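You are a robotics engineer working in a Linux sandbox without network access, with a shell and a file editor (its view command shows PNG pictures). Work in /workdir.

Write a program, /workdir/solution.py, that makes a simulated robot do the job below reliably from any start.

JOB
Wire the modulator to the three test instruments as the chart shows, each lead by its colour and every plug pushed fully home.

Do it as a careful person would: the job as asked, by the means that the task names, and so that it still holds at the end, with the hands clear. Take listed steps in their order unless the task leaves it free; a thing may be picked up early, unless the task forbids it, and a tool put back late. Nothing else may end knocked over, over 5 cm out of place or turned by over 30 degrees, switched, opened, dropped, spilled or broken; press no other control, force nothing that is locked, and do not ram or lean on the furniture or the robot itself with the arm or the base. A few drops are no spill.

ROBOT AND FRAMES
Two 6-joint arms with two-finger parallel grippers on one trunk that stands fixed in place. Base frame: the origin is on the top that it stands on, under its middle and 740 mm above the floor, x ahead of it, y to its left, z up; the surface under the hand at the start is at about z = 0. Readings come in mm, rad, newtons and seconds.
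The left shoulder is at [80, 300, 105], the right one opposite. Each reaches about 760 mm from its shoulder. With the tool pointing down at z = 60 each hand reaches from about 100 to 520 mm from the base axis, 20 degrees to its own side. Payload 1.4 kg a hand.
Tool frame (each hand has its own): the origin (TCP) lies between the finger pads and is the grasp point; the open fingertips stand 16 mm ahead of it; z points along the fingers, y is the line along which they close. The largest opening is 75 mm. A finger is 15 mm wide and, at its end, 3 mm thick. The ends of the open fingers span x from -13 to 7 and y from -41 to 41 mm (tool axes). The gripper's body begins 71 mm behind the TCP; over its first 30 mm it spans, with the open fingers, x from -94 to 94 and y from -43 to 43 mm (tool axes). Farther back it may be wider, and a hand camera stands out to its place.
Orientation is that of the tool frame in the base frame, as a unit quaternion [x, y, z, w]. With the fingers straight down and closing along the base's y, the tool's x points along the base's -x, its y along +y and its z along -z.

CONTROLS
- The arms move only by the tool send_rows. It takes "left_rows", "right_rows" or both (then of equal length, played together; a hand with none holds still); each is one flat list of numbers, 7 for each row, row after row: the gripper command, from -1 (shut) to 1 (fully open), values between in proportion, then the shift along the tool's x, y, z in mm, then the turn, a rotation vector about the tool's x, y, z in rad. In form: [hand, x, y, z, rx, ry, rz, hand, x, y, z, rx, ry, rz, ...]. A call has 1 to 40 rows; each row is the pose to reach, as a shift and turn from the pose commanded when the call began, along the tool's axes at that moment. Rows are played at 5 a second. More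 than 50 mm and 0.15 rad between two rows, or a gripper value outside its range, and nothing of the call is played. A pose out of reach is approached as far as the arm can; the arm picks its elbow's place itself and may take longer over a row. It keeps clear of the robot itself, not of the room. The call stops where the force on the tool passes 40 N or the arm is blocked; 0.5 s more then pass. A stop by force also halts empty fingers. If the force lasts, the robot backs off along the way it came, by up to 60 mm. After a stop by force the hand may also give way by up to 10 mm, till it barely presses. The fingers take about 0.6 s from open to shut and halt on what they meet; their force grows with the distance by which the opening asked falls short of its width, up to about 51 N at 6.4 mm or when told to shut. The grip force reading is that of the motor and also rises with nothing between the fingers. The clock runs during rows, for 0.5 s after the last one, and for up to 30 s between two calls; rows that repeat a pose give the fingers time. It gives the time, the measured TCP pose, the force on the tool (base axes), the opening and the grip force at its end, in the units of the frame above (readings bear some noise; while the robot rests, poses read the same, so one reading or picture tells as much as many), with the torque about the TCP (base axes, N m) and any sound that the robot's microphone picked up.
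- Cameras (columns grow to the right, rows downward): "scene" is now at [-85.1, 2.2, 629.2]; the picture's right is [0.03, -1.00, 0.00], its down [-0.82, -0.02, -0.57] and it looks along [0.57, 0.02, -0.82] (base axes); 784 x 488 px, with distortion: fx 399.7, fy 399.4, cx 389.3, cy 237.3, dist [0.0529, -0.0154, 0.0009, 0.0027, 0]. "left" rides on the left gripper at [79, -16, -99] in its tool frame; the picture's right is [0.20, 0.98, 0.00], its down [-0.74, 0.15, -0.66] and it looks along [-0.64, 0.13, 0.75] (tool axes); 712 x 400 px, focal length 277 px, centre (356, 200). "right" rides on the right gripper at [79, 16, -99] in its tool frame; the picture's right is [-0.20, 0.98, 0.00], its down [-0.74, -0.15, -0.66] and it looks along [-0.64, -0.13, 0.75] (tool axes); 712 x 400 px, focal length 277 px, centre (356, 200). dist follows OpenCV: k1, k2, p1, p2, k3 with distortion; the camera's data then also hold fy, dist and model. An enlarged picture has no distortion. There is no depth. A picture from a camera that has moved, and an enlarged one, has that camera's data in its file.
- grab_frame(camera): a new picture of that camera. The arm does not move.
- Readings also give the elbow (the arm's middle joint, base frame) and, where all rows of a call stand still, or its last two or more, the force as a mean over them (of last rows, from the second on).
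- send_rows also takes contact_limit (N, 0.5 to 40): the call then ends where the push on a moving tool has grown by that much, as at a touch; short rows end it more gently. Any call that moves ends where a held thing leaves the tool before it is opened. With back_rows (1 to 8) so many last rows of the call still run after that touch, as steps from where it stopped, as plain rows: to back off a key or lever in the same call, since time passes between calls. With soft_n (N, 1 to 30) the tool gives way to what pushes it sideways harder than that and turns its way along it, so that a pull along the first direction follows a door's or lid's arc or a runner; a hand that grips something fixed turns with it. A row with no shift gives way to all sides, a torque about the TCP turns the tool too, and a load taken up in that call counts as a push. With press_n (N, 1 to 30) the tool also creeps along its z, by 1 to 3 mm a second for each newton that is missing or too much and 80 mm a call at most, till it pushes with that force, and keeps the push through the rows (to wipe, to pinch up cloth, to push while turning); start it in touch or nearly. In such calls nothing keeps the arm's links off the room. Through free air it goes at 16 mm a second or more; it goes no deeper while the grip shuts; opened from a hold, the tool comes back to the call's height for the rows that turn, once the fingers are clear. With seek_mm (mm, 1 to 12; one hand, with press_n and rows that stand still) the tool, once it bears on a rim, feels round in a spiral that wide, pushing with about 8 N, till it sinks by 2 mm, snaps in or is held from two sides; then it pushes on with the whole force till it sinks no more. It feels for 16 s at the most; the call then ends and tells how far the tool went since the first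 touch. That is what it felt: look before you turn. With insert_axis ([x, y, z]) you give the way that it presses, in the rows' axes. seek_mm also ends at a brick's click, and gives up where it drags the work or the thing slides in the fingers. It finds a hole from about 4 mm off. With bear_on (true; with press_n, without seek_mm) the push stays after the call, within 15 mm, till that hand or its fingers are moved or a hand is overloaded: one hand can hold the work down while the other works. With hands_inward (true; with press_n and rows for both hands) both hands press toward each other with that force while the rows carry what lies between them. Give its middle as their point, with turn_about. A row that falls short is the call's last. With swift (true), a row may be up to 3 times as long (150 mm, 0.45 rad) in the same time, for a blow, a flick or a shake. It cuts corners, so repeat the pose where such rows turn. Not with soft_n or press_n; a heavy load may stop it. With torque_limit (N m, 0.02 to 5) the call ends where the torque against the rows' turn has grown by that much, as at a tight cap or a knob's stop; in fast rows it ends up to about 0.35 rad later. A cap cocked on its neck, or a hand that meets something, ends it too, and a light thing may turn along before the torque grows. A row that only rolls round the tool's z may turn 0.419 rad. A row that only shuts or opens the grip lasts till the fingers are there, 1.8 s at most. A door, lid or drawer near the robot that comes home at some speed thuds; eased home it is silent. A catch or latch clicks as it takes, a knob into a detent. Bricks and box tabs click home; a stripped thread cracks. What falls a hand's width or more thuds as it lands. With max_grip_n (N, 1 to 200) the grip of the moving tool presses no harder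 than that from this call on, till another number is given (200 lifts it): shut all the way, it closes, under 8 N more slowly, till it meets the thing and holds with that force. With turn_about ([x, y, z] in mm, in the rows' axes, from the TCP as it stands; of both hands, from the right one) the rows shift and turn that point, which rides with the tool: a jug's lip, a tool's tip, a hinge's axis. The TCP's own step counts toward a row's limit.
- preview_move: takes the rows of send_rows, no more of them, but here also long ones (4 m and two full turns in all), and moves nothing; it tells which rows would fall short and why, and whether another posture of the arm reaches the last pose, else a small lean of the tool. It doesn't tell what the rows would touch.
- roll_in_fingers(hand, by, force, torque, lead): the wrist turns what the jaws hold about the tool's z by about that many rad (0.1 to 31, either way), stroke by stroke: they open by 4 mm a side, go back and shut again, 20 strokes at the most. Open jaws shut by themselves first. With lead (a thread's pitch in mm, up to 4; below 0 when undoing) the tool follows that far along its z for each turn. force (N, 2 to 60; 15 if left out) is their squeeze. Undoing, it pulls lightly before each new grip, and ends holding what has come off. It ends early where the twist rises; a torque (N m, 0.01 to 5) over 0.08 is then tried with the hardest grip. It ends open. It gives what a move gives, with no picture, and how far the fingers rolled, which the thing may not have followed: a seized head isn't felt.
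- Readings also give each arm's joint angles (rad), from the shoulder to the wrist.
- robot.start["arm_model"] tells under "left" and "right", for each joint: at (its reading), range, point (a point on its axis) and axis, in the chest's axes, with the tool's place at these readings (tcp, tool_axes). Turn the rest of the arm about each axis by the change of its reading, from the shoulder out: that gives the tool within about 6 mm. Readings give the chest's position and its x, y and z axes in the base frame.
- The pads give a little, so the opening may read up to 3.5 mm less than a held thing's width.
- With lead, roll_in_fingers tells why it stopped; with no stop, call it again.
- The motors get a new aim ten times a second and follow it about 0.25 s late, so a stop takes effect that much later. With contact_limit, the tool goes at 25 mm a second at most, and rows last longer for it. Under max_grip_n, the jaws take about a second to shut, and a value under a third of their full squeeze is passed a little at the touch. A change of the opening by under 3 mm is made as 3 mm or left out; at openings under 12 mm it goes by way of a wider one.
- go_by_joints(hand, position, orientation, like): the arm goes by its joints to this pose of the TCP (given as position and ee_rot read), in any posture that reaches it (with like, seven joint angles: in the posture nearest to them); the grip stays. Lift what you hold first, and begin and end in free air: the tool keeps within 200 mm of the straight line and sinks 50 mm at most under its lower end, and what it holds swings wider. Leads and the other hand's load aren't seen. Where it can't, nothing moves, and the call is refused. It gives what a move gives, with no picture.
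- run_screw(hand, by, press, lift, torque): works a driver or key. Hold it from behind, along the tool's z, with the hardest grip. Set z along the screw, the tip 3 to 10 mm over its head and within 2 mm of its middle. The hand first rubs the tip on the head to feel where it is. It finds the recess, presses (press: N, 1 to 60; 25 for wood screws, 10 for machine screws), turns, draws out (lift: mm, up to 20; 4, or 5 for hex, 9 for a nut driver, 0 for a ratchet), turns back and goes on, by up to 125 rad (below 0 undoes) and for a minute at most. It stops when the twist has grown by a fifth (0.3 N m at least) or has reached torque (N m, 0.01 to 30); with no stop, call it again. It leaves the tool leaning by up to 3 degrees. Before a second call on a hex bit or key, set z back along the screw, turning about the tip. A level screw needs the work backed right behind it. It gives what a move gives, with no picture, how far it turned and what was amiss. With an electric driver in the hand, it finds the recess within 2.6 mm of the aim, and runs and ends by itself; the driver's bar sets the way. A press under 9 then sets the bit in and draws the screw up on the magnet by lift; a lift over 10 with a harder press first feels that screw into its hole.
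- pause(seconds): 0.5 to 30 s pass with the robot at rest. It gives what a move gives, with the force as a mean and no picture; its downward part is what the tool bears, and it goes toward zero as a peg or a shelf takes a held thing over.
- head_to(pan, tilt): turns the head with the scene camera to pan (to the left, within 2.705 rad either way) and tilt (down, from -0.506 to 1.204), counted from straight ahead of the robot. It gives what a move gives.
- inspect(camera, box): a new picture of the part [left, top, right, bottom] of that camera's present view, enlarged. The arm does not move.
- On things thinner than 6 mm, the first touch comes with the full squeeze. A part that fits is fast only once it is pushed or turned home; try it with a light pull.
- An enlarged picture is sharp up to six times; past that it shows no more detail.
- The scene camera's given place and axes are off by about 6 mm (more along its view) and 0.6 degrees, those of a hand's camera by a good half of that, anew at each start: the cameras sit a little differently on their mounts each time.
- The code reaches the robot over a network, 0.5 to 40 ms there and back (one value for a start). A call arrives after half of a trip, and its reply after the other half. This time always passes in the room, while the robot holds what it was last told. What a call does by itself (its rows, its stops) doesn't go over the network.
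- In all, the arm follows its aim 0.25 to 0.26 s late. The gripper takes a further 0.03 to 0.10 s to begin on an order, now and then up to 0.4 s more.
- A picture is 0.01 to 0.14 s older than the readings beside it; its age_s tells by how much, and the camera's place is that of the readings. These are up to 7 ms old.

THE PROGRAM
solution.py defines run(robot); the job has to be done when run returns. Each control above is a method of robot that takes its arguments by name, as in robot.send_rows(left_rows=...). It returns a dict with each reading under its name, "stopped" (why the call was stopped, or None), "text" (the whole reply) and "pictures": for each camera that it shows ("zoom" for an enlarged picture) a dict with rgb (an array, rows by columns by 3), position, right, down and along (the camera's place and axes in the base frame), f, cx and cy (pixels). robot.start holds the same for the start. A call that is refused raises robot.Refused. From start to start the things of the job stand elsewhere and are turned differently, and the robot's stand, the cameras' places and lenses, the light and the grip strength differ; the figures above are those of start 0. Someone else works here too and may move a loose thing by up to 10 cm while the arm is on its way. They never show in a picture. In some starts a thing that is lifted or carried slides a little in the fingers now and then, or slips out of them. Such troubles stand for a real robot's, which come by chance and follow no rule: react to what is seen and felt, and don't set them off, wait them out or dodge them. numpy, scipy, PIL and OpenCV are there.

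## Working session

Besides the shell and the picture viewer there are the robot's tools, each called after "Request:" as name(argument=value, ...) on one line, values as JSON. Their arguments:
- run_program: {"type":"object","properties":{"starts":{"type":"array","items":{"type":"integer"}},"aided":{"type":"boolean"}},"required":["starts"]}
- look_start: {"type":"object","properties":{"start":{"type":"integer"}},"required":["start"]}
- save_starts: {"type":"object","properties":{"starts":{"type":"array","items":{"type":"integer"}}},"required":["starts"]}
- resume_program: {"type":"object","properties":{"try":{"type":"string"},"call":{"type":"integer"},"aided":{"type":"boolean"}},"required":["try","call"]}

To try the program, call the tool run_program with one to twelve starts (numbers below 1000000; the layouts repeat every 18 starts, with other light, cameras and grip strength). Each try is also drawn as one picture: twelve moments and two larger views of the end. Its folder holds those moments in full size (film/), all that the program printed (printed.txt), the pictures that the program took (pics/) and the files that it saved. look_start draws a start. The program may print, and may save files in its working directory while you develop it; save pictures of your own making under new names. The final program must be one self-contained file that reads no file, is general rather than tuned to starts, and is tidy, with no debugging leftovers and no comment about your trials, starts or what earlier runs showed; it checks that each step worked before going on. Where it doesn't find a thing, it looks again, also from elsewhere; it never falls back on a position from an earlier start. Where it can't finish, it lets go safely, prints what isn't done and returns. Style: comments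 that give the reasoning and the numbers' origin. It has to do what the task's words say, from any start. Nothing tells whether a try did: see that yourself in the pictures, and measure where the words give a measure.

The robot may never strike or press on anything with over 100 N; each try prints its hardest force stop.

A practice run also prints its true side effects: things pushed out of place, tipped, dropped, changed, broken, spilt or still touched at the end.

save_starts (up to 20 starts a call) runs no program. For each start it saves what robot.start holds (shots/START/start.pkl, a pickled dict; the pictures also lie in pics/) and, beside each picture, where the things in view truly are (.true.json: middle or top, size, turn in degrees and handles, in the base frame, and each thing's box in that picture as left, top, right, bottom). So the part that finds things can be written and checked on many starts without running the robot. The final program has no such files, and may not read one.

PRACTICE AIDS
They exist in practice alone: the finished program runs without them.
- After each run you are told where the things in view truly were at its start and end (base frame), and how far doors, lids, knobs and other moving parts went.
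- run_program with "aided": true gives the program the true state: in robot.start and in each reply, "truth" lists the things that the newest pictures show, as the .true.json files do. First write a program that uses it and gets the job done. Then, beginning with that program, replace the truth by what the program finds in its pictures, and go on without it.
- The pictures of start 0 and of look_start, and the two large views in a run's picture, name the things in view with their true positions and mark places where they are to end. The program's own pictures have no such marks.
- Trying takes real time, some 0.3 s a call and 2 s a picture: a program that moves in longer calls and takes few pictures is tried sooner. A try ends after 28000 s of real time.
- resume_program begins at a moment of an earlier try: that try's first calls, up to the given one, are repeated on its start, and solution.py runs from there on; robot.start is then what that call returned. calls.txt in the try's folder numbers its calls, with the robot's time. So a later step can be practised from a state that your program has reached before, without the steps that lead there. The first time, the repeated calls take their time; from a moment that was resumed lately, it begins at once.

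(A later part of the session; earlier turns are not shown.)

Request:
run_program(starts=[252,254,256,257,259,261,263,246,247,248,249,250])

```text
start 252: the program ran to its end; ended at 550 s after 570 calls; force stops 0; side effects: none; picture: runs/038_start252/film.png
truly, at the start (base frame, mm): yellow lead middle [322.0, -64.0, 3.0]; yellow plug middle [400.0, 158.0, 7.0], turned -34.0 degrees; yellow plug middle [280.0, -293.0, 7.0], turned -172.0 degrees; white lead middle [178.0, 93.0, 3.0]; white plug middle [249.0, 317.0, 7.0], turned -33.0 degrees; white plug middle [145.0, -140.0, 7.0], turned -173.0 degrees; red lead middle [326.0, 89.0, 3.0]; red plug middle [360.0, 318.0, 7.0], turned -22.0 degrees; red plug middle [361.0, -131.0, 7.0], turned -143.0 degrees; black lead middle [290.0, -24.0, 4.0]; black plug middle [280.0, 208.0, 7.0], turned -14.0 degrees; black plug middle [332.0, -255.0, 7.0], turned -159.0 degrees; reject tray middle [395.0, 465.0, 14.0], turned -90.0 degrees; capacitor holder middle [280.0, 500.0, 6.0], turned -90.0 degrees; red thumb nut middle [328.0, 592.0, 110.0], turned -90.0 degrees; spacer sleeve middle [328.0, 592.0, 85.0], turned -90.0 degrees
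truly, at the end (base frame, mm): yellow lead middle [322.0, 176.0, 18.0]; yellow plug middle [438.0, 282.0, 40.0], turned -90.0 degrees; yellow plug middle [438.0, 103.0, 40.0], turned -89.0 degrees; white lead middle [314.0, 181.0, 19.0]; white plug middle [438.0, 226.0, 40.0], turned -90.0 degrees; white plug middle [438.0, 145.0, 40.0], turned -90.0 degrees; red lead middle [317.0, -23.0, 19.0]; red plug middle [436.0, 61.0, 40.0], turned -91.0 degrees; red plug middle [436.0, -103.0, 40.0], turned -90.0 degrees; black lead middle [321.0, -86.0, 19.0]; black plug middle [436.0, 19.0, 40.0], turned -90.0 degrees; black plug middle [436.0, -184.0, 40.0], turned -90.0 degrees; red thumb nut middle [328.0, 592.0, 110.0], turned -90.0 degrees; new capacitor middle [280.0, 500.0, 29.0], turned -90.0 degrees; spacer sleeve middle [328.0, 592.0, 85.0], turned -90.0 degrees; capacitor holder middle [280.0, 500.0, 6.0], turned -90.0 degrees
8 0

start 254: the program ran to its end; ended at 569 s after 529 calls; force stops 0; side effects: none; picture: runs/038_start254/film.png
truly, at the start (base frame, mm): yellow lead middle [255.0, -18.0, 4.0]; yellow plug middle [275.0, 216.0, 7.0], turned -17.0 degrees; yellow plug middle [276.0, -251.0, 7.0], turned -160.0 degrees; white lead middle [141.0, -33.0, 3.0]; white plug middle [173.0, 200.0, 7.0], turned -23.0 degrees; white plug middle [148.0, -268.0, 7.0], turned -163.0 degrees; red lead middle [309.0, -96.0, 3.0]; red plug middle [305.0, 137.0, 7.0], turned -14.0 degrees; red plug middle [350.0, -325.0, 7.0], turned -155.0 degrees; black lead middle [253.0, 13.0, 3.0]; black plug middle [220.0, 239.0, 7.0], turned -15.0 degrees; black plug middle [334.0, -206.0, 7.0], turned -148.0 degrees; reject tray middle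 [345.0, 415.0, 14.0], turned -90.0 degrees; red thumb nut middle [278.0, 542.0, 110.0], turned -90.0 degrees; spacer sleeve middle [278.0, 542.0, 85.0], turned -90.0 degrees; slotted guard middle [278.0, 600.0, 95.0], turned -90.0 degrees
truly, at the end (base frame, mm): yellow lead middle [268.0, 136.0, 22.0]; yellow plug middle [388.0, 53.0, 40.0], turned -90.0 degrees; yellow plug middle [388.0, 232.0, 40.0], turned -90.0 degrees; white lead middle [264.0, 141.0, 19.0]; white plug middle [388.0, 176.0, 40.0], turned -90.0 degrees; white plug middle [388.0, 95.0, 40.0], turned -90.0 degrees; red lead middle [267.0, -72.0, 19.0]; red plug middle [386.0, 11.0, 40.0], turned -90.0 degrees; red plug middle [386.0, -153.0, 40.0], turned -90.0 degrees; black lead middle [271.0, -136.0, 18.0]; black plug middle [386.0, -31.0, 40.0], turned -90.0 degrees; black plug middle [386.0, -234.0, 40.0], turned -90.0 degrees; red thumb nut middle [278.0, 542.0, 110.0], turned -90.0 degrees; spacer sleeve middle [278.0, 542.0, 85.0], turned -90.0 degrees; new capacitor middle [230.0, 450.0, 29.0], turned -90.0 degrees; slotted guard middle [278.0, 600.0, 95.0], turned -90.0 degrees
8 0

start 256: the program ran to its end; ended at 567 s after 554 calls; force stops 0; side effects: none; picture: runs/038_start256/film.png
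truly, at the start (base frame, mm): yellow lead middle [341.0, 17.0, 3.0]; yellow plug middle [362.0, 251.0, 7.0], turned -21.0 degrees; yellow plug middle [355.0, -217.0, 7.0], turned -161.0 degrees; white lead middle [131.0, 73.0, 3.0]; white plug middle [182.0, 303.0, 7.0], turned -28.0 degrees; white plug middle [118.0, -161.0, 7.0], turned -168.0 degrees; red lead middle [336.0, -119.0, 5.0]; red plug middle [383.0, 109.0, 8.0], turned -107.0 degrees; red plug middle [346.0, -351.0, 7.0], turned -127.0 degrees; black lead middle [238.0, 11.0, 3.0]; black plug middle [286.0, 238.0, 7.0], turned -27.0 degrees; black plug middle [225.0, -222.0, 7.0], turned -168.0 degrees; reject tray middle [345.0, 415.0, 14.0], turned -90.0 degrees; red thumb nut middle [278.0, 542.0, 110.0], turned -90.0 degrees; spacer sleeve middle [278.0, 542.0, 85.0], turned -90.0 degrees; slotted guard middle [278.0, 600.0, 95.0], turned -90.0 degrees
truly, at the end (base frame, mm): yellow lead middle [268.0, 135.0, 18.0]; yellow plug middle [388.0, 232.0, 40.0], turned -90.0 degrees; yellow plug middle [388.0, 53.0, 40.0], turned -90.0 degrees; white lead middle [263.0, 139.0, 20.0]; white plug middle [388.0, 176.0, 40.0], turned -90.0 degrees; white plug middle [388.0, 95.0, 40.0], turned -90.0 degrees; red lead middle [270.0, -84.0, 19.0]; red plug middle [386.0, 11.0, 40.0], turned -168.0 degrees; red plug middle [386.0, -153.0, 40.0], turned 15.0 degrees; black lead middle [270.0, -133.0, 20.0]; black plug middle [386.0, -31.0, 40.0], turned -90.0 degrees; black plug middle [386.0, -234.0, 40.0], turned -90.0 degrees; red thumb nut middle [278.0, 542.0, 110.0], turned -90.0 degrees; spacer sleeve middle [278.0, 542.0, 85.0], turned -90.0 degrees; new capacitor middle [230.0, 450.0, 29.0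], turned -90.0 degrees; slotted guard middle [278.0, 600.0, 95.0], turned -90.0 degrees
8 0

start 257: the program ran to its end; ended at 539 s after 525 calls; force stops 1, the hardest at 43 N; side effects: none; picture: runs/038_start257/film.png
truly, at the start (base frame, mm): yellow lead middle [286.0, 85.0, 4.0]; yellow plug middle [258.0, 319.0, 7.0], turned -2.0 degrees; yellow plug middle [368.0, -131.0, 7.0], turned -139.0 degrees; white lead middle [159.0, 15.0, 3.0]; white plug middle [190.0, 248.0, 7.0], turned -23.0 degrees; white plug middle [167.0, -220.0, 7.0], turned -163.0 degrees; red lead middle [310.0, 0.0, 3.0]; red plug middle [298.0, 232.0, 7.0], turned -10.0 degrees; red plug middle [357.0, -224.0, 7.0], turned -147.0 degrees; black lead middle [220.0, -17.0, 3.0]; black plug middle [238.0, 215.0, 7.0], turned -20.0 degrees; black plug middle [238.0, -248.0, 7.0], turned -160.0 degrees; reject tray middle [345.0, 415.0, 14.0], turned -90.0 degrees; red thumb nut middle [278.0, 542.0, 110.0], turned -90.0 degrees; spacer sleeve middle [278.0, 542.0, 85.0], turned -90.0 degrees; charger middle [310.0, 600.0, 56.0], turned -90.0 degrees
truly, at the end (base frame, mm): yellow lead middle [268.0, 138.0, 19.0]; yellow plug middle [388.0, 232.0, 40.0], turned -90.0 degrees; yellow plug middle [388.0, 53.0, 40.0], turned -90.0 degrees; white lead middle [263.0, 131.0, 19.0]; white plug middle [388.0, 176.0, 40.0], turned -90.0 degrees; white plug middle [388.0, 95.0, 40.0], turned -90.0 degrees; red lead middle [268.0, -84.0, 19.0]; red plug middle [386.0, 11.0, 40.0], turned -90.0 degrees; red plug middle [386.0, -153.0, 40.0], turned -90.0 degrees; black lead middle [270.0, -133.0, 20.0]; black plug middle [386.0, -31.0, 40.0], turned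 -90.0 degrees; black plug middle [386.0, -234.0, 40.0], turned -90.0 degrees; red thumb nut middle [278.0, 542.0, 110.0], turned -90.0 degrees; spacer sleeve middle [278.0, 542.0, 85.0], turned -90.0 degrees; new capacitor middle [230.0, 450.0, 29.0], turned -90.0 degrees; slotted guard middle [278.0, 600.0, 95.0], turned -90.0 degrees
8 1

start 259: the program ran to its end; ended at 1117 s after 1359 calls; force stops 0; side effects: none; picture: runs/038_start259/film.png
truly, at the start (base frame, mm): yellow lead middle [303.0, -104.0, 3.0]; yellow plug middle [343.0, 128.0, 7.0], turned -25.0 degrees; yellow plug middle [301.0, -339.0, 7.0], turned -165.0 degrees; white lead middle [160.0, -91.0, 4.0]; white plug middle [160.0, 143.0, 7.0], turned -18.0 degrees; white plug middle [195.0, -322.0, 7.0], turned -154.0 degrees; red lead middle [315.0, 74.0, 3.0]; red plug middle [360.0, 302.0, 7.0], turned -26.0 degrees; red plug middle [307.0, -159.0, 7.0], turned -166.0 degrees; black lead middle [168.0, 59.0, 3.0]; black plug middle [231.0, 280.0, 7.0], turned -29.0 degrees; black plug middle [136.0, -161.0, 7.0], turned -158.0 degrees; reject tray middle [345.0, 415.0, 14.0], turned -90.0 degrees; red thumb nut middle [278.0, 542.0, 110.0], turned -90.0 degrees; spacer sleeve middle [278.0, 542.0, 85.0], turned -90.0 degrees; charger middle [310.0, 600.0, 56.0], turned -90.0 degrees
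truly, at the end (base frame, mm): yellow lead middle [269.0, 142.0, 19.0]; yellow plug middle [388.0, 53.0, 40.0], turned -90.0 degrees; yellow plug middle [388.0, 232.0, 40.0], turned -90.0 degrees; white lead middle [307.0, 75.0, 22.0]; white plug middle [388.0, 176.0, 40.0], turned -90.0 degrees; white plug middle [388.0, 95.0, 40.0], turned -103.0 degrees; red lead middle [272.0, -57.0, 19.0]; red plug middle [386.0, 12.0, 40.0], turned -92.0 degrees; red plug middle [386.0, -153.0, 40.0], turned -90.0 degrees; black lead middle [264.0, 15.0, 23.0]; black plug middle [219.0, -2.0, 16.0], turned -164.0 degrees; black plug middle [386.0, -31.0, 40.0], turned -90.0 degrees; red thumb nut middle [278.0, 542.0, 110.0], turned -90.0 degrees; spacer sleeve middle [278.0, 542.0, 85.0], turned -90.0 degrees; new capacitor middle [230.0, 450.0, 29.0], turned -90.0 degrees; slotted guard middle [278.0, 600.0, 95.0], turned -90.0 degrees
7 8

start 261: the program ran to its end; ended at 690 s after 796 calls; force stops 0; side effects: none; picture: runs/038_start261/film.png
truly, at the start (base frame, mm): yellow lead middle [261.0, -61.0, 3.0]; yellow plug middle [304.0, 167.0, 7.0], turned -32.0 degrees; yellow plug middle [281.0, -295.0, 7.0], turned -160.0 degrees; white lead middle [99.0, 85.0, 4.0]; white plug middle [154.0, 313.0, 7.0], turned -26.0 degrees; white plug middle [95.0, -146.0, 7.0], turned -158.0 degrees; red lead middle [254.0, 65.0, 4.0]; red plug middle [294.0, 293.0, 7.0], turned -22.0 degrees; red plug middle [242.0, -162.0, 7.0], turned -159.0 degrees; black lead middle [117.0, -3.0, 3.0]; black plug middle [-19.0, 138.0, 10.0], turned -77.0 degrees; black plug middle [174.0, -225.0, 8.0], turned -72.0 degrees; reject tray middle [295.0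, 465.0, 14.0], turned -90.0 degrees; wiring chart middle [550.0, -52.0, 133.0], turned -89.0 degrees; new capacitor middle [180.0, 500.0, 29.0], turned -90.0 degrees; capacitor holder middle [180.0, 500.0, 6.0], turned -90.0 degrees
truly, at the end (base frame, mm): yellow lead middle [218.0, 188.0, 18.0]; yellow plug middle [338.0, 282.0, 40.0], turned -90.0 degrees; yellow plug middle [338.0, 103.0, 40.0], turned -90.0 degrees; white lead middle [214.0, 183.0, 22.0]; white plug middle [338.0, 226.0, 40.0], turned -59.0 degrees; white plug middle [338.0, 145.0, 40.0], turned -90.0 degrees; red lead middle [218.0, -34.0, 18.0]; red plug middle [336.0, 61.0, 40.0], turned -90.0 degrees; red plug middle [336.0, -103.0, 40.0], turned -90.0 degrees; black lead middle [221.0, -75.0, 21.0]; black plug middle [336.0, 19.0, 40.0], turned -90.0 degrees; black plug middle [336.0, -184.0, 40.0], turned 171.0 degrees; red thumb nut middle [228.0, 592.0, 110.0], turned -90.0 degrees; spacer sleeve middle [228.0, 592.0, 85.0], turned -90.0 degrees; new capacitor middle [180.0, 500.0, 29.0], turned -90.0 degrees; reject tray middle [295.0, 465.0, 14.0], turned -90.0 degrees
8 1

start 263: the program ran to its end; ended at 635 s after 603 calls; force stops 0; side effects: none; picture: runs/038_start263/film.png
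truly, at the start (base frame, mm): yellow lead middle [275.0, 87.0, 3.0]; yellow plug middle [346.0, 311.0, 7.0], turned -33.0 degrees; yellow plug middle [241.0, -146.0, 7.0], turned -173.0 degrees; white lead middle [136.0, 30.0, 3.0]; white plug middle [137.0, 265.0, 7.0], turned -15.0 degrees; white plug middle [174.0, -202.0, 7.0], turned -156.0 degrees; red lead middle [347.0, -79.0, 3.0]; red plug middle [366.0, 153.0, 7.0], turned -20.0 degrees; red plug middle [364.0, -311.0, 7.0], turned -160.0 degrees; black lead middle [205.0, 18.0, 3.0]; black plug middle [225.0, 250.0, 7.0], turned -20.0 degrees; black plug middle [222.0, -214.0, 7.0], turned -161.0 degrees; reject tray middle [345.0, 415.0, 14.0], turned -90.0 degrees; red thumb nut middle [278.0, 542.0, 110.0], turned -90.0 degrees; slotted guard middle [278.0, 600.0, 95.0], turned -90.0 degrees; charger middle [310.0, 600.0, 56.0], turned -90.0 degrees
truly, at the end (base frame, mm): yellow lead middle [268.0, 136.0, 18.0]; yellow plug middle [388.0, 232.0, 40.0], turned -90.0 degrees; yellow plug middle [388.0, 53.0, 40.0], turned -90.0 degrees; white lead middle [263.0, 138.0, 20.0]; white plug middle [388.0, 176.0, 40.0], turned -90.0 degrees; white plug middle [388.0, 95.0, 40.0], turned -90.0 degrees; red lead middle [278.0, -97.0, 20.0]; red plug middle [386.0, 11.0, 40.0], turned -89.0 degrees; red plug middle [386.0, -153.0, 41.0], turned -7.0 degrees; black lead middle [279.0, -107.0, 23.0]; black plug middle [386.0, -234.0, 40.0], turned -90.0 degrees; black plug middle [386.0, -31.0, 40.0], turned -90.0 degrees; red thumb nut middle [278.0, 542.0, 110.0], turned -90.0 degrees; spacer sleeve middle [278.0, 542.0, 85.0], turned -90.0 degrees; new capacitor middle [230.0, 450.0, 29.0], turned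 -90.0 degrees; slotted guard middle [278.0, 600.0, 95.0], turned -90.0 degrees
8 0

start 246: the program ran to its end; ended at 648 s after 679 calls; force stops 0; side effects: none; picture: runs/038_start246/film.png
truly, at the start (base frame, mm): yellow lead middle [263.0, -165.0, 3.0]; yellow plug middle [301.0, 67.0, 7.0], turned -25.0 degrees; yellow plug middle [262.0, -400.0, 7.0], turned -165.0 degrees; white lead middle [142.0, -189.0, 3.0]; white plug middle [112.0, 44.0, 7.0], turned -8.0 degrees; red lead middle [208.0, -2.0, 3.0]; red plug middle [178.0, 229.0, 7.0], turned -7.0 degrees; red plug middle [285.0, -221.0, 7.0], turned -142.0 degrees; black lead middle [133.0, -36.0, 3.0]; black plug middle [126.0, 196.0, 7.0], turned -14.0 degrees; black plug middle [177.0, -264.0, 7.0], turned -154.0 degrees; reject tray middle [295.0, 365.0, 14.0], turned -90.0 degrees; wiring chart middle [545.0, -94.0, 133.0], turned -90.0 degrees; red thumb nut middle [228.0, 492.0, 110.0], turned -90.0 degrees; spacer sleeve middle [228.0, 492.0, 85.0], turned -90.0 degrees; charger leaflet middle [534.0, 550.0, 133.0], turned -90.0 degrees
truly, at the end (base frame, mm): yellow lead middle [220.0, 89.0, 26.0]; yellow plug middle [338.0, 3.0, 40.0], turned -90.0 degrees; yellow plug middle [338.0, 182.0, 40.0], turned -147.0 degrees; white lead middle [248.0, 33.0, 23.0]; white plug middle [338.0, 45.0, 40.0], turned -90.0 degrees; white plug middle [338.0, 126.0, 40.0], turned -90.0 degrees; red lead middle [217.0, -123.0, 19.0]; red plug middle [336.0, -39.0, 40.0], turned -90.0 degrees; red plug middle [336.0, -203.0, 40.0], turned -90.0 degrees; black lead middle [220.0, -184.0, 19.0]; black plug middle [336.0, -81.0, 40.0], turned -90.0 degrees; black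 plug middle [336.0, -284.0, 41.0], turned -90.0 degrees; red thumb nut middle [228.0, 492.0, 110.0], turned -90.0 degrees; spacer sleeve middle [228.0, 492.0, 85.0], turned -90.0 degrees; slotted guard middle [228.0, 550.0, 95.0], turned -90.0 degrees; regulator board middle [228.0, 550.0, 79.0], turned -90.0 degrees
8 0

start 247: the program ran to its end; ended at 585 s after 599 calls; force stops 0; side effects: none; picture: runs/038_start247/film.png
truly, at the start (base frame, mm): yellow lead middle [364.0, 96.0, 3.0]; yellow plug middle [363.0, 331.0, 7.0], turned -15.0 degrees; yellow plug middle [403.0, -136.0, 7.0], turned -155.0 degrees; white lead middle [198.0, 28.0, 3.0]; white plug middle [223.0, 262.0, 7.0], turned -21.0 degrees; white plug middle [211.0, -207.0, 7.0], turned -162.0 degrees; red lead middle [338.0, 21.0, 3.0]; red plug middle [362.0, 252.0, 7.0], turned -22.0 degrees; red plug middle [351.0, -212.0, 7.0], turned -162.0 degrees; black lead middle [247.0, 124.0, 3.0]; black plug middle [278.0, 355.0, 7.0], turned -23.0 degrees; black plug middle [252.0, -108.0, 7.0], turned -163.0 degrees; reject tray middle [395.0, 465.0, 14.0], turned -90.0 degrees; new capacitor middle [280.0, 500.0, 29.0], turned -90.0 degrees; capacitor holder middle [280.0, 500.0, 6.0], turned -90.0 degrees; red thumb nut middle [328.0, 592.0, 110.0], turned -90.0 degrees
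truly, at the end (base frame, mm): yellow lead middle [319.0, 181.0, 18.0]; yellow plug middle [438.0, 282.0, 40.0], turned -90.0 degrees; yellow plug middle [438.0, 103.0, 40.0], turned -90.0 degrees; white lead middle [313.0, 190.0, 19.0]; white plug middle [438.0, 226.0, 40.0], turned -90.0 degrees; white plug middle [438.0, 145.0, 40.0], turned -90.0 degrees; red lead middle [321.0, -2.0, 25.0]; red plug middle [436.0, -103.0, 40.0], turned -90.0 degrees; red plug middle [436.0, 61.0, 40.0], turned -90.0 degrees; black lead middle [321.0, -85.0, 19.0]; black plug middle [436.0, 19.0, 40.0], turned -90.0 degrees; black plug middle [436.0, -184.0, 40.0], turned -90.0 degrees; red thumb nut middle [328.0, 592.0, 110.0], turned -90.0 degrees; new capacitor middle [280.0, 500.0, 29.0], turned -90.0 degrees; capacitor holder middle [280.0, 500.0, 6.0], turned -90.0 degrees; reject tray middle [395.0, 465.0, 14.0], turned -90.0 degrees
8 0

start 248: the program ran to its end; ended at 586 s after 561 calls; force stops 0; side effects: none; picture: runs/038_start248/film.png
truly, at the start (base frame, mm): yellow lead middle [380.0, -104.0, 4.0]; yellow plug middle [432.0, 125.0, 7.0], turned -28.0 degrees; yellow plug middle [382.0, -337.0, 7.0], turned -164.0 degrees; white lead middle [345.0, 29.0, 3.0]; white plug middle [353.0, 264.0, 7.0], turned -17.0 degrees; white plug middle [376.0, -204.0, 7.0], turned -157.0 degrees; red lead middle [394.0, -41.0, 3.0]; red plug middle [407.0, 191.0, 7.0], turned -20.0 degrees; red plug middle [417.0, -273.0, 7.0], turned -159.0 degrees; black lead middle [216.0, 67.0, 3.0]; black plug middle [211.0, 300.0, 7.0], turned -14.0 degrees; black plug middle [257.0, -161.0, 7.0], turned -155.0 degrees; reject tray middle [395.0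, 415.0, 14.0], turned -90.0 degrees; capacitor holder middle [280.0, 450.0, 6.0], turned -90.0 degrees; slotted guard middle [328.0, 600.0, 95.0], turned -90.0 degrees; regulator board middle [328.0, 600.0, 79.0], turned -90.0 degrees
truly, at the end (base frame, mm): yellow lead middle [319.0, 131.0, 26.0]; yellow plug middle [438.0, 53.0, 40.0], turned -91.0 degrees; yellow plug middle [438.0, 232.0, 40.0], turned -90.0 degrees; white lead middle [314.0, 141.0, 17.0]; white plug middle [438.0, 176.0, 40.0], turned -90.0 degrees; white plug middle [438.0, 95.0, 40.0], turned -90.0 degrees; red lead middle [323.0, -93.0, 20.0]; red plug middle [436.0, 11.0, 40.0], turned -90.0 degrees; red plug middle [436.0, -153.0, 40.0], turned -90.0 degrees; black lead middle [320.0, -131.0, 19.0]; black plug middle [436.0, -31.0, 40.0], turned -90.0 degrees; black plug middle [436.0, -234.0, 40.0], turned -90.0 degrees; red thumb nut middle [328.0, 542.0, 110.0], turned -90.0 degrees; spacer sleeve middle [328.0, 542.0, 85.0], turned -90.0 degrees; new capacitor middle [280.0, 450.0, 29.0], turned -90.0 degrees; slotted guard middle [328.0, 600.0, 95.0], turned -90.0 degrees
8 0

start 249: the program ran to its end; ended at 844 s after 928 calls; force stops 1, the hardest at 46 N; side effects: none; picture: runs/038_start249/film.png
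truly, at the start (base frame, mm): yellow lead middle [262.0, -135.0, 4.0]; yellow plug middle [218.0, 87.0, 7.0], turned -20.0 degrees; yellow plug middle [362.0, -349.0, 7.0], turned -144.0 degrees; white lead middle [152.0, -68.0, 3.0]; white plug middle [182.0, 165.0, 7.0], turned -23.0 degrees; white plug middle [159.0, -303.0, 7.0], turned -163.0 degrees; red lead middle [289.0, -24.0, 4.0]; red plug middle [318.0, 203.0, 7.0], turned -24.0 degrees; red plug middle [290.0, -252.0, 7.0], turned -155.0 degrees; black lead middle [238.0, 19.0, 3.0]; black plug middle [271.0, 247.0, 7.0], turned -11.0 degrees; black plug middle [236.0, -206.0, 7.0], turned -157.0 degrees; reject tray middle [345.0, 415.0, 14.0], turned -90.0 degrees; red thumb nut middle [278.0, 542.0, 110.0], turned -90.0 degrees; spacer sleeve middle [278.0, 542.0, 85.0], turned -90.0 degrees; wiring chart middle [602.0, -47.0, 133.0], turned -90.0 degrees
truly, at the end (base frame, mm): yellow lead middle [322.0, 123.0, 23.0]; yellow plug middle [388.0, 53.0, 40.0], turned -91.0 degrees; yellow plug middle [388.0, 232.0, 40.0], turned -90.0 degrees; white lead middle [335.0, 188.0, 41.0]; white plug middle [388.0, 95.0, 40.0], turned -91.0 degrees; white plug middle [388.0, 176.0, 40.0], turned -90.0 degrees; red lead middle [284.0, -44.0, 19.0]; red plug middle [386.0, 11.0, 39.0], turned -90.0 degrees; red plug middle [386.0, -153.0, 40.0], turned -90.0 degrees; black lead middle [270.0, -133.0, 19.0]; black plug middle [386.0, -31.0, 40.0], turned -90.0 degrees; black plug middle [386.0, -234.0, 40.0], turned -90.0 degrees; red thumb nut middle [278.0, 542.0, 110.0], turned -90.0 degrees; spacer sleeve middle [278.0, 542.0, 85.0], turned -90.0 degrees; new capacitor middle [230.0, 450.0, 29.0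], turned -90.0 degrees; slotted guard middle [278.0, 600.0, 95.0], turned -90.0 degrees
8 3

start 250: the program ran to its end; ended at 562 s after 578 calls; force stops 0; side effects: none; picture: runs/038_start250/film.png
truly, at the start (base frame, mm): yellow lead middle [271.0, 6.0, 4.0]; yellow plug middle [238.0, 236.0, 8.0], turned -100.0 degrees; yellow plug middle [265.0, -220.0, 8.0], turned -111.0 degrees; white lead middle [235.0, 1.0, 4.0]; white plug middle [310.0, 223.0, 7.0], turned -32.0 degrees; white plug middle [189.0, -229.0, 7.0], turned -176.0 degrees; red lead middle [330.0, -138.0, 3.0]; red plug middle [388.0, 87.0, 7.0], turned -30.0 degrees; red plug middle [308.0, -370.0, 7.0], turned -171.0 degrees; black lead middle [236.0, -77.0, 3.0]; black plug middle [249.0, 145.0, 7.0], turned -35.0 degrees; black plug middle [261.0, -306.0, 7.0], turned -159.0 degrees; reject tray middle [395.0, 365.0, 14.0], turned -90.0 degrees; new capacitor middle [280.0, 400.0, 29.0], turned -90.0 degrees; capacitor holder middle [280.0, 400.0, 6.0], turned -90.0 degrees; spacer sleeve middle [328.0, 492.0, 85.0], turned -90.0 degrees
truly, at the end (base frame, mm): yellow lead middle [368.0, 104.0, 31.0]; yellow plug middle [438.0, 3.0, 40.0], turned -57.0 degrees; yellow plug middle [438.0, 182.0, 40.0], turned 90.0 degrees; white lead middle [313.0, 89.0, 19.0]; white plug middle [438.0, 126.0, 40.0], turned -90.0 degrees; white plug middle [438.0, 45.0, 40.0], turned -90.0 degrees; red lead middle [316.0, -123.0, 18.0]; red plug middle [436.0, -39.0, 40.0], turned -90.0 degrees; red plug middle [436.0, -203.0, 40.0], turned -90.0 degrees; black lead middle [321.0, -185.0, 18.0]; black plug middle [436.0, -81.0, 40.0], turned -90.0 degrees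; black plug middle [436.0, -284.0, 40.0], turned -90.0 degrees; red thumb nut middle [328.0, 492.0, 110.0], turned -90.0 degrees; spacer sleeve middle [328.0, 492.0, 85.0], turned -90.0 degrees; slotted guard middle [328.0, 550.0, 95.0], turned -90.0 degrees; new capacitor middle [280.0, 400.0, 29.0], turned -90.0 degrees
8 0
```

```bash
cd /workdir && ls && cat mv.sh brief.sh build.sh && wc -l src/*.py && diff -r src src_036 | head -300
```

```text
ba.pkl
ba.py
ba2.py
brief.sh
build.sh
cache
cal.py
dev.py
ed.py
fing.py
kin.py
mont.py
mv.sh
pics
runs
seats.pkl
see.py
shots
sights.pkl
solution.py
solution_036.py
src
src_024
src_025
src_029
src_033
src_036
start0
t_all.py
t_ap.py
t_br.py
t_c2.py
t_chk.py
t_cmp.py
t_col.py
t_e.py
t_end.py
t_ex.py
t_f.py
t_find.py
t_find2.py
t_h.py
t_held.py
t_ins.py
t_k.py
t_lib.py
t_mesh.py
t_o.py
t_over.py
t_p2.py
t_p3.py
t_p4.py
t_p5.py
t_p6.py
t_p7.py
t_pl.py
t_plan.py
t_plug.py
t_pull.py
t_px.py
t_px2.py
t_q.py
t_r.py
t_r2.py
t_re.py
t_row.py
t_rows.py
t_s.py
t_s2.py
t_s3.py
t_s4.py
t_s5.py
t_sb.py
t_seat.py
t_seat0.py
t_seat2.py
t_seat3.py
t_seat4.py
t_seat5.py
t_seat6.py
t_seat7.py
t_seat8.py
t_sh.py
t_snap.py
t_sur.py
t_sur2.py
t_top.py
t_tops.py
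t_tows.py
t_tows2.py
t_tows3.py
t_tv.py
t_v.py
t_y.py
tows.pkl
views.pkl
#!/bin/bash
# one line per run: the moves
for r in "$@"; do echo -n "$r: "; grep "^== move\|^The .*: \|^Parking\|^Stopping\|INSERTED False\|SIGHT FAILED\|^While" runs/$r/out.txt | python3 -c "
import sys,re
o=[]
for l in sys.stdin:
    if l.startswith('=='):
        v=[float(x) for x in re.findall(r'-?\d+\.?\d*',l)];w=l.split()
        s=w[1][4:5]+w[2][0]+w[4][0].upper()+f'({v[1]:.0f},{v[2]:.0f},{v[6]:.0f})'
        s+=str(int(v[7])) if re.search(r'-> \d #',l) else f'>({v[7]:.0f},{v[8]:.0f},{v[12]:.0f})'
        o.append(s+'#'+re.search(r'# (\d+)',l)[1])
    else: o.append('!'+' '.join(l.split())[:60 if l[0]!=' ' else 14]+'!')
print(*o)"; done
#!/bin/bash
# short log of a run: moves, failures, odd measures
for r in "$@"; do echo "##### $r"; grep -v "^     \(sight\|push \|open\|INSERTED True\|pushed True\)\|^mount\|^seats\|^chart\|^serves\|lead is in\|^END\|^  cpu [0-2]\.\|   held" runs/$r/out.txt | python3 -c "
import sys,re
last=''
for l in sys.stdin:
    l=re.sub(r' +',' ',l.strip()).replace('[ ','[').replace('. ',' ').replace('.]',']').replace(' ]',']')
    if l.startswith('find'):
        if float(l.split(']')[2].split()[0])>.6: continue
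    if l.startswith('measured') and l.endswith('True'):
        v=[abs(float(x)) for x in re.findall(r'-?\d+\.?\d*',l)]
        if max(v[:3])<4.5 and max(v[3:])<5: continue
    if l.startswith('picked'):
        v=[abs(float(x)) for x in re.findall(r'-?\d+\.?\d*',l)]
        if max(v[:3])<12 and 12.4<v[6]<13.3 and max(v[7:])<8: continue
    if l.startswith('loose'):
        it=l.split('#')[0];items=re.findall(r'\w\[.*?\]/\S+',it)
        def key(i): 
            v=[float(x) for x in re.findall(r'-?\d+\.?\d*',i)];return i[0],v
        old=[key(i) for i in last] if last else []
        new=[i for i in items if not any(o[0]==i[0] and max(abs(a-b) for a,b in zip(o[1][:3],key(i)[1][:3]))<6 for o in old)]
        last=items
        if not new: continue
        l=f'loose({len(items)}) '+' '.join(new)+' #'+l.split('#')[1]
    l=re.sub(r'\[0 0 (-?[\d.]+)\]',r'\1°',l);l=l.replace(' 7]',']').replace('== move','==')
    print(l[:170])
"; done
#!/bin/bash
cat src/[a-g]_*.py src/x_devtools.py src/$1.py > solution.py
   221 src/a_base.py
   112 src/b_row.py
    87 src/c_plug.py
   276 src/d_arm.py
    99 src/e_insert.py
   231 src/e_survey.py
   724 src/f_job.py
    37 src/x_common.py
    61 src/x_dev.py
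    58 src/x_dev2.py
    27 src/x_devtools.py
    52 src/x_exp1.py
    25 src/x_exp2.py
    13 src/x_exp3.py
    22 src/x_exp4.py
    57 src/x_exp5.py
    13 src/x_exp6.py
    40 src/x_exp7.py
    10 src/z_run.py
  2165 total
diff -r src/e_survey.py src_036/e_survey.py
105,110d104
< def relaid(shape, heads, tails):
<     """A stretch of cord with its ends at other places. Being springy, it keeps its bends, less so as it is stretched."""
<     bends = shape - np.linspace(shape[0], shape[-1], len(shape))
<     return np.linspace(heads, tails, len(shape)) + bends[:, None] * np.conj((shape[-1] - shape[0]) / (tails - heads))
< 
< 
147,148d140
<         # Full on a lead, and fading out over the 14 mm by which a drawn cord may land off its course.
<         self.near = {colour: ramp(blur(share, 6), 0.02, 0.25) for colour, share in self.shares.items()}
diff -r src/f_job.py src_036/f_job.py
42c42
< Option = namedtuple("Option", "end move draws lifts", defaults=(None, False, False))
---
> Option = namedtuple("Option", "end move draws", defaults=(None, False))
307,310d306
<     def precedes(self, colour, other):
<         """Whether a lead is still to be plugged in, and wholly to the left of the other."""
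<         return bool(self.open_sockets(colour)) and max(self.wiring[colour]) < min(self.wiring[other])
< 
312,313c308,309
<         """The row's y beyond which the loops of the leads that precede this one will lie."""
<         left = [max(self.wiring[other]) for other in COLOURS if self.precedes(other, colour)]
---
>         """The row's y beyond which the loops of leads that are yet to be plugged in to the left will lie."""
>         left = [max(sockets) for other, sockets in self.wiring.items() if self.open_sockets(other) and max(sockets) < min(self.wiring[colour])]
349,360d344
<     def tangling(self, survey, colour, shape, laid):
<         """How badly a stretch of cord would lie with other leads, for each way in which it may be laid."""
<         upper, harm = survey.lying_over(colour, shape), np.zeros(laid.shape[1])
<         for other, near in survey.near.items():
<             if other in upper:
<                 # Swung across a lead that lies over it, it would be twisted with that lead.
<                 held = shape[max(0, int(upper[other][0] / STEP) - 12)]
<                 harm += 2 * survey.at(near, on_mat(np.linspace(held, laid[0], 80), BODY_HALF)).max(0)
<             if self.precedes(other, colour):
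<                 harm += survey.at(near, on_mat(laid, BODY_HALF)).max(0)
<         return harm
< 
368,370c352,353
<         goals = grid(range(-290, -40, 20), range(-460, 361, 20)) @ (1, 1j)
<         before_fronts = (goals.real > -60) & (goals.imag > CASES[-1][1] - 40)
<         goals = goals[(goals.real + self.row[0, 3] > 180) & ~before_fronts & (survey.at(survey.open, on_mat(goals, BODY_HALF)) > 25)]
---
>         goals = grid(range(-290, -60, 20), range(-460, 361, 20)) @ (1, 1j)
>         goals = goals[(goals.real + self.row[0, 3] > 180) & (survey.at(survey.open, on_mat(goals, BODY_HALF)) > 25)]
379,381c362
<             shape = np.r_[np.linspace(place, cord[:i][-1], 5), cord[:i][::-1], np.linspace(cord[0], start, 5)]
<             laid = relaid(shape, goals, ends)
<             # Some 300 mm of cord is lifted and laid down again. What is behind the fingers is pushed ahead or folded up.
---
>             # Some 200 mm of cord is lifted and laid down again. What is behind the fingers is pushed ahead or folded up.
383c364
<             lifted = np.r_[np.linspace(goals - links * min(behind, 100), goals, 20), laid[:60]]
---
>             lifted = np.linspace(goals - links * min(behind, 100), chains[:, :5][:, -1], 60)
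392,393c373
<             harm = 70 * self.tangling(survey, colour, shape, laid)
<             order = [k for k in np.argsort(costs + harm)[:25] if costs[k] < np.inf and abs(ends[k] - start) > 25]
---
>             order = [k for k in np.argsort(costs)[:25] if costs[k] < np.inf and abs(ends[k] - start) > 25]
395c375
<                 choices.append((costs[order].min(), piece, [self.lying(goals[k], ways[k]) for k in order], by_cord))
---
>                 choices.append((costs[order[0]], piece, [self.lying(goals[k], ways[k]) for k in order], by_cord))
399,423d378
<     def hooked(self, survey, end, ends):
<         """The ends of later leads that this lead's last plug would hook on its way back, and how far each is from the crossing."""
<         for other, along in survey.lying_over(end.colour, end.cord).items():
<             if len(self.open_sockets(end.colour)) == 1 and self.precedes(end.colour, other) and self.idle_moves(other) < 3:
<                 crossing = end.cord[max(0, int(along[0] / STEP))]
<                 # A shadow can pass for black cord, so the other lead has to be traced to there.
<                 yield from ((above, abs(above.cord[0] - crossing)) for above in ends
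<                             if above.colour == other and any(np.abs(above.cord - crossing) < 45))
< 
<     def lift_off(self, survey, end):
<         """A move that swings a loose lead by this plug, round its other one, off the leads that precede it; or None."""
<         colour, plug, partner, cord, _ = end
<         if not (plug and partner and len(cord) > 50):
<             return None
<         (place, way), pivot = self.flat(plug.pose @ MIDDLE), self.flat(partner.pose @ MIDDLE)[0]
<         swings = np.exp(1j * np.radians(np.r_[-30:-3, 4:31]))
<         goals = pivot + (place - pivot) * swings
<         shape = np.r_[np.linspace(place, cord[0], 5), cord, np.linspace(cord[-1], pivot, 5)]
<         harm = self.tangling(survey, colour, shape, relaid(shape, goals, pivot))
<         body = on_mat(goals[:, None] + way * swings[:, None] * (-30, -15, 0, 19), BODY_HALF)
<         crowding = survey.at(blur(survey.others(colour), 9), body).max(1)
<         costs = 0.3 * np.abs(goals - place) + self.remoteness(colour, goals) + 200 * harm + 150 * crowding
<         free = (harm < 0.3) & (goals.real < -45) & (goals.real + self.row[0, 3] > 160) & (survey.at(survey.open, body).min(1) > 20)
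<         return self.transfer(survey, plug, (self.lying(goals[k], way * swings[k]) for k in np.argsort(costs) if free[k]))
< 
469,470d423
<             for above, distance in self.hooked(survey, end, [other for _, other in ranked]):
<                 yield 4 - distance / 1000, Option(above, lifts=True)
485,488c438,439
<         for _, (end, move, draws, lifts) in sorted(self.options(survey), key=lambda option: -option[0]):
<             if lifts:
<                 move = self.lift_off(survey, end)
<             elif move is None:
---
>         for _, (end, move, draws) in sorted(self.options(survey), key=lambda option: -option[0]):
>             if move is None:
```

```bash
cd /workdir && ./mv.sh 038_start259 | cut -c1-220 | head -120
```

```text
038_start259: TrR(314,-170,-75)>(219,-495,-88)#61 CbR(128,-41,72)>(260,-315,114)#106 CbR(250,-223,99)>(280,-336,105)#131 yR(354,125,66)3#153 TwR(205,75,97)>(205,285,74)#220 wR(203,292,75)>(344,189,18)#275 wL(343,195,15)1
```

```bash
cd /workdir && ./brief.sh 038_start259 | head -120; cat runs/038_start259/printed.txt | tail -5; ls runs/038_start259
```

```text
##### 038_start259
loose(8) y[354 125]/66/1.00 y[307 -353]/-76/0.98 w[166 141]/73/0.98 w[198 -334]/-66/0.98 r[314 -170]/-75/1.00 r[374 307]/63/0.96 b[239 282]/60/0.98 b[138 -169]/-68/0.97 #
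cpu 3.2 # 61
==TOW red 1.0 right [314.5 -169.7] -75.4° -> [218.6 -495.1] -87.5° grasp [-23 0 15.2] [180 14.3 180] # 61 t 38.0
loose(8) r[306 -30]/68/0.98 r[221 -502]/-86/0.87 # 74
cpu 8.6 # 106
==CORD black 1.0 right [128.3 -41.2] 71.6° -> [260 -315.4] 114.1° grasp [-16.4 0 9.8] [180 8.6 180] # 106 t 79.5
touched [127.2 -43.7 15.3] [-180 8.3 -108.5] F [-0.4 -2.6 13.7] # 113
picked [-0 0 0] 0° 2.2 [0 -1.3 13.3]
loose(8) w[180 131]/97/0.88 b[221 32]/77/0.79 b[212 -55]/133/0.22 # 126
cpu 3.5 # 131
==CORD black 1.0 right [249.5 -223.1] 98.7° -> [279.8 -335.6] 104.8° grasp [-16.4 0 9.8] [180 8.6 180] # 131 t 132.0
touched [249.2 -226 13.6] [179.9 8.7 -81.5] F [-0.5 0.6 11.6] # 139
picked [-0 -0 0] 0° 2.2 [-0.4 0.1 5.9]
loose(7) w[205 74]/98/0.87 b[264 -76]/67/0.51 b[281 -398]/-104/0.37 # 152
== yellow 0.96 right [354.1 124.7] 66° -> 3 # 153 t 169.4
pushed False [17.4 -2 1.8] [-0.2 -0.4 0.1] F [-16.4 -1.1 1.2] # 186 heard: snap
loose(5) y[311 -363]/-70/0.98 # 199
cpu 3.0 # 220
==TOW white 0.88 right [205 74.7] 97.1° -> [204.7 285] 73.9° grasp [-23 0 13.1] [180 34.4 180] # 220 t 219.2
loose(6) w[203 292]/75/0.93 w[242 -190]/-83/0.92 b[248 -46]/64/0.78 b[275 -374]/-103/0.32 # 242
cpu 5.1 # 275
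== white 0.93 right [202.7 291.6] 74.6° -> [343.9 189] 17.6° grasp [-28 0 15.1] [180 34.4 180] # 275 t 259.9
loose(6) w[343 195]/15/1.00 w[249 -224]/-78/0.98 b[248 -49]/71/0.82 # 297
cpu 3.2 # 316
== white 1.0 left [343.2 195.1] 14.6° -> 1 # 316 t 293.8
pushed False [17 1.2 4.3] [0.1 -0.9 0.7] F [-17.9 2.2 -3.4] # 348 heard: snap
cpu 4.4 # 412
== yellow 0.98 right [310.7 -362.9] -70.3° -> [320.2 -285.9] -72.4° grasp [-18 0 13.2] [180 14.3 180] # 412 t 341.6
loose(6) y[327 -295]/-48/0.99 w[247 -213]/-68/1.00 r[306 -30]/67/0.99 b[236 -40]/69/0.73 b[274 -369]/-100/0.34 # 435
cpu 4.6 # 510
== yellow 0.99 right [327.1 -295.3] -48.3° -> [320.6 -235.9] -54.4° grasp [-18 0 13.2] [180 14.3 180] # 510 t 371.4
loose(6) y[325 -243]/-28/0.97 w[218 -194]/-62/0.99 b[212 -25]/60/0.84 b[267 -340]/-89/0.41 # 533
cpu 4.1 # 600
== yellow 0.97 left [325.2 -243.4] -27.8° -> 0 # 600 t 400.3
pushed False [17.7 0.7 3.4] [-0.1 -0.8 0.3] F [-19.1 1.8 -2.7] # 637 heard: snap
loose(5) w[195 -186]/-67/1.00 b[206 -20]/52/0.92 b[259 -343]/-90/0.26 # 652
== black 0.92 right [206.1 -20.2] 52.1° -> [234.5 -16.8] 47.1° grasp [-18 0 13.2] [180 14.3 180] # 674 t 459.2
loose(4) w[193 -176]/-90/1.00 b[224 -18]/52/0.99 # 698
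== black 0.99 right [223.8 -18.1] 52.1° -> 5 # 699 t 487.7
pushed False [11.6 -1.4 2.3] [0 -0.6 0] F [-16.8 -3.5 -2.1] # 748 heard: snap
loose(3) w[248 -160]/-139/1.00 # 764
== white 1.0 left [247.5 -160.2] -139.3° -> 2 # 765 t 542.2
The white plug: the arm does not get to its place
loose(5) w[256 -167]/-102/0.91 b[353 -36]/27/0.98 b[231 -148]/-120/0.92 # 783
== white 0.91 left [256.1 -167.1] -102° -> 2 # 784 t 577.8
pushed False [17.1 1.6 2.9] [0.2 -0.2 0.1] F [-20 4.6 0.6] # 815
loose(4) b[248 -154]/-125/0.94 b[366 3]/-83/0.65 # 825
cpu 7.7 # 845
==CORD black 1.0 right [284.8 -8] 87.2° -> [280.5 -255.6] 87.9° grasp [-16.4 0 9.8] [180 8.6 180] # 845 t 625.4
touched [284.7 -11 14.4] [180 8.3 -93.1] F [-1.3 2.7 14.7] # 854
picked 0° 0° 1.9 [-2.2 -1.3 12.6]
loose(4) b[374 -71]/-18/0.91 b[220 -353]/-113/0.80 # 865
== red 0.96 right [309.6 -31] 67.1° -> 4 # 866 t 670.0
find [2.1 -2.9 1.5] [3.6 -3.2 2.1] 0.52 # 868
find [-1.6 0.3 -0.6] [-4.9 2.9 -4] 0.46 # 870
find [-5 -1.3 -4.8] [6.4 -7.5 -9.6] 0.51 # 871
picked [-2.6 -2.5 -5.9] -7.6° 12.9 [-4.8 -6.5 15.2]
measured [5.9 -0 -0.6] [0 -0.9 0] True
pushed False [14.2 -3.1 2.6] [-0.3 -0.7 -0.3] F [-17.1 3.2 2.6] # 901
loose(3) r[232 -403]/-84/0.93 b[374 -70]/-77/0.78 b[229 -213]/-107/0.70 # 912
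== black 0.78 right [373.6 -69.7] -77.3° -> [242.8 39.7] -36.4° grasp [-9 0 14] [180 0 -0] # 920 t 722.4
picked [-2.3 0.4 -2.9] 2.9° 14.4 [0.3 0.5 0]
loose(3) r[242 -324]/-80/0.97 b[223 -200]/-98/0.86 b[236 30]/-102/0.63 # 938
cpu 3.4 # 951
== black 0.86 left [222.9 -199.6] -97.9° -> 5 # 951 t 754.6
picked [0.7 4.9 2] 0.4° 14.3 [0 0.3 2.3]
pushed False [12.6 2.8 2.1] [0.2 -0.9 0.7] F [-19.7 5 -0.5] # 982 heard: snap
loose(2) r[241 -318]/-77/0.94 # 994
== red 0.94 right [241.1 -318.3] -77.4° -> 7 # 995 t 808.4
pushed False [11.3 -1.2 2.9] [-0 -0.7 0.1] F [-17.1 0.8 2.9] # 1024
==CORD black 1.0 left [315.7 62.3] -15.4° -> [223 64.9] -5.2° grasp [-21.7 0 10.3] [180 28.6 180] # 1043 t 855.1
touched [308.2 64.9 16.6] [179.7 28.6 164.4] F [-6.1 5.3 13.5] # 1050
picked [-0 0 0] 0° 2.4 [-4.5 3.6 13.7]
loose(2) y[292 42]/-8/0.53 b[223 -13]/-116/0.74 # 1064
== yellow 0.53 left [291.6 42.2] -7.9° -> [282 -60.6] -0.4° grasp [-18 0 13.2] [180 14.3 180] # 1089 t 882.9
find [-14.2 6.8 -2.1] [9.8 5.7 -5.7] 0.5 # 1091
find [-16.9 6.9 3.9] [-2.5 -0 -6.1] 0.54 # 1092
The yellow plug: the plug is not where it was seen
== yellow 0.53 right [291.6 42.2] -7.9° -> 3 # 1102 t 896.9
find [-3.6 1.1] [7 2.2 -9.6] 0.48 # 1104
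find [-6.3 1.2 8.8] [4.6 -4.8 -11.3] 0.57 # 1105
find [4 -0.6 -3.7] [0.3 3.1 -0.5] 0.32 # 1107
The yellow plug: the fingers did not close on it alone
loose(2) y[291 42]/-15/0.61 # 1121
== yellow 0.61 right [291 42.4] -15.4° -> [321.8 -85.9] -0.4° grasp [-23 0 15.2] [180 14.3 180] # 1146 t 918.4
find [1.7 -2.9] [7.8 -1.2 12.8] 0.48 # 1148
find [32.6 -20.1 13.9] [-5.5 -5.7 3.6] 0.4 # 1149
The yellow plug: the plug is not where it was seen
== yellow 0.61 left [291 42.4] -15.4° -> 3 # 1159 t 932.8
find [-2.4 -3.6 10.9] [-1.9 -8.5 -17.6] 0.42 # 1161
find [-1.1 -0.8 10.1] [8.2 -2.6 -1] 0.53 # 1162
find [7.3 3.4 -1.4] [1.1 1.6 2.7] 0.48 # 1164
find [1.2 6.4 -0.3] [-14.7 -0.2 23.6] 0.52 # 1165
The yellow plug: the fingers did not close on it alone
loose(2) y[293 46]/-8/0.49 # 1178
==CORD yellow 1.0 right [165.4 147.4] -84.9° -> [204.4 245] -104.4° grasp [-6.3 -0 10.3] [180 28.6 -0] # 1183 t 955.4
touched [164.9 139.8 19.7] [179.9 29.1 -84.9] F [0 -0.4 11.1] # 1189
The yellow cord: the fingers did not close on it alone
== yellow 0.48 left [295.2 46.3] -4.2° -> [263.1 89.6] -18.4° grasp [-19 0 14] [180 0 180] # 1223 t 977.9
find [-0.1 -11.1 1.8] [-4.1 0.1 7.1] 0.4 # 1225
find [-7 -30.1 0.4] [0.3 -1.2 16.7] 0.56 # 1226
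The yellow plug: the plug is not where it was seen
==CORD yellow 1.0 left [164.9 177.7] -108.4° -> [204.5 265] -113.5° grasp [-16.4 0 9.8] [180 8.6 180] # 1239 t 993.0
touched [165.3 180.5 17.7] [-179.9 8.6 71.4] F [-0.1 -0.2 12.6] # 1245
picked [-0 0 0] 0° 2.2 [0 -0.4 10.7]
loose(2) y[276 74]/-40/0.97 # 1258
== yellow 0.97 left [275.8 74.3] -40.1° -> 3 # 1259 t 1023.0
picked [4 -0.9 2.2] 0.4° 14.3 [-2.1 4 5.4]
pushed False [15.5 1.7 2.7] [0.5 -0.6 0.2] F [-17.7 4 -2.6] # 1306 heard: snap
==CORD black 1.0 left [278.5 52] -14.4° -> [203.3 105] -34° grasp [-16.4 0 9.8] [180 8.6 180] # 1325 t 1079.0
touched [275.2 52.7 13.8] [-179.8 8.4 165.7] F [-1 4.3 12.5] # 1333
picked [0 -0 0] 0° 2.6 [-0.5 0.9 14.2]
The black cord: stopped in row 6 (left hand): the force on the tool changed by as much as was asked; the commanded pose now lies on the row's line, as far along as the to
loose(1) b[228 -9]/-123/0.56 # 1349
==CORD black 1.0 left [283.1 60.6] -15.4° -> [284.2 224.4] -89.2° grasp [-21.7 0 10.3] [180 28.6 180] # 1355 t 1109.2
Stopping dev cap
Not done: no black plug in socket [9], counted from the left.
7 8
calls.txt
film
film.png
log.pkl
out.txt
pics
printed.txt
replies.txt
solution.py
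```

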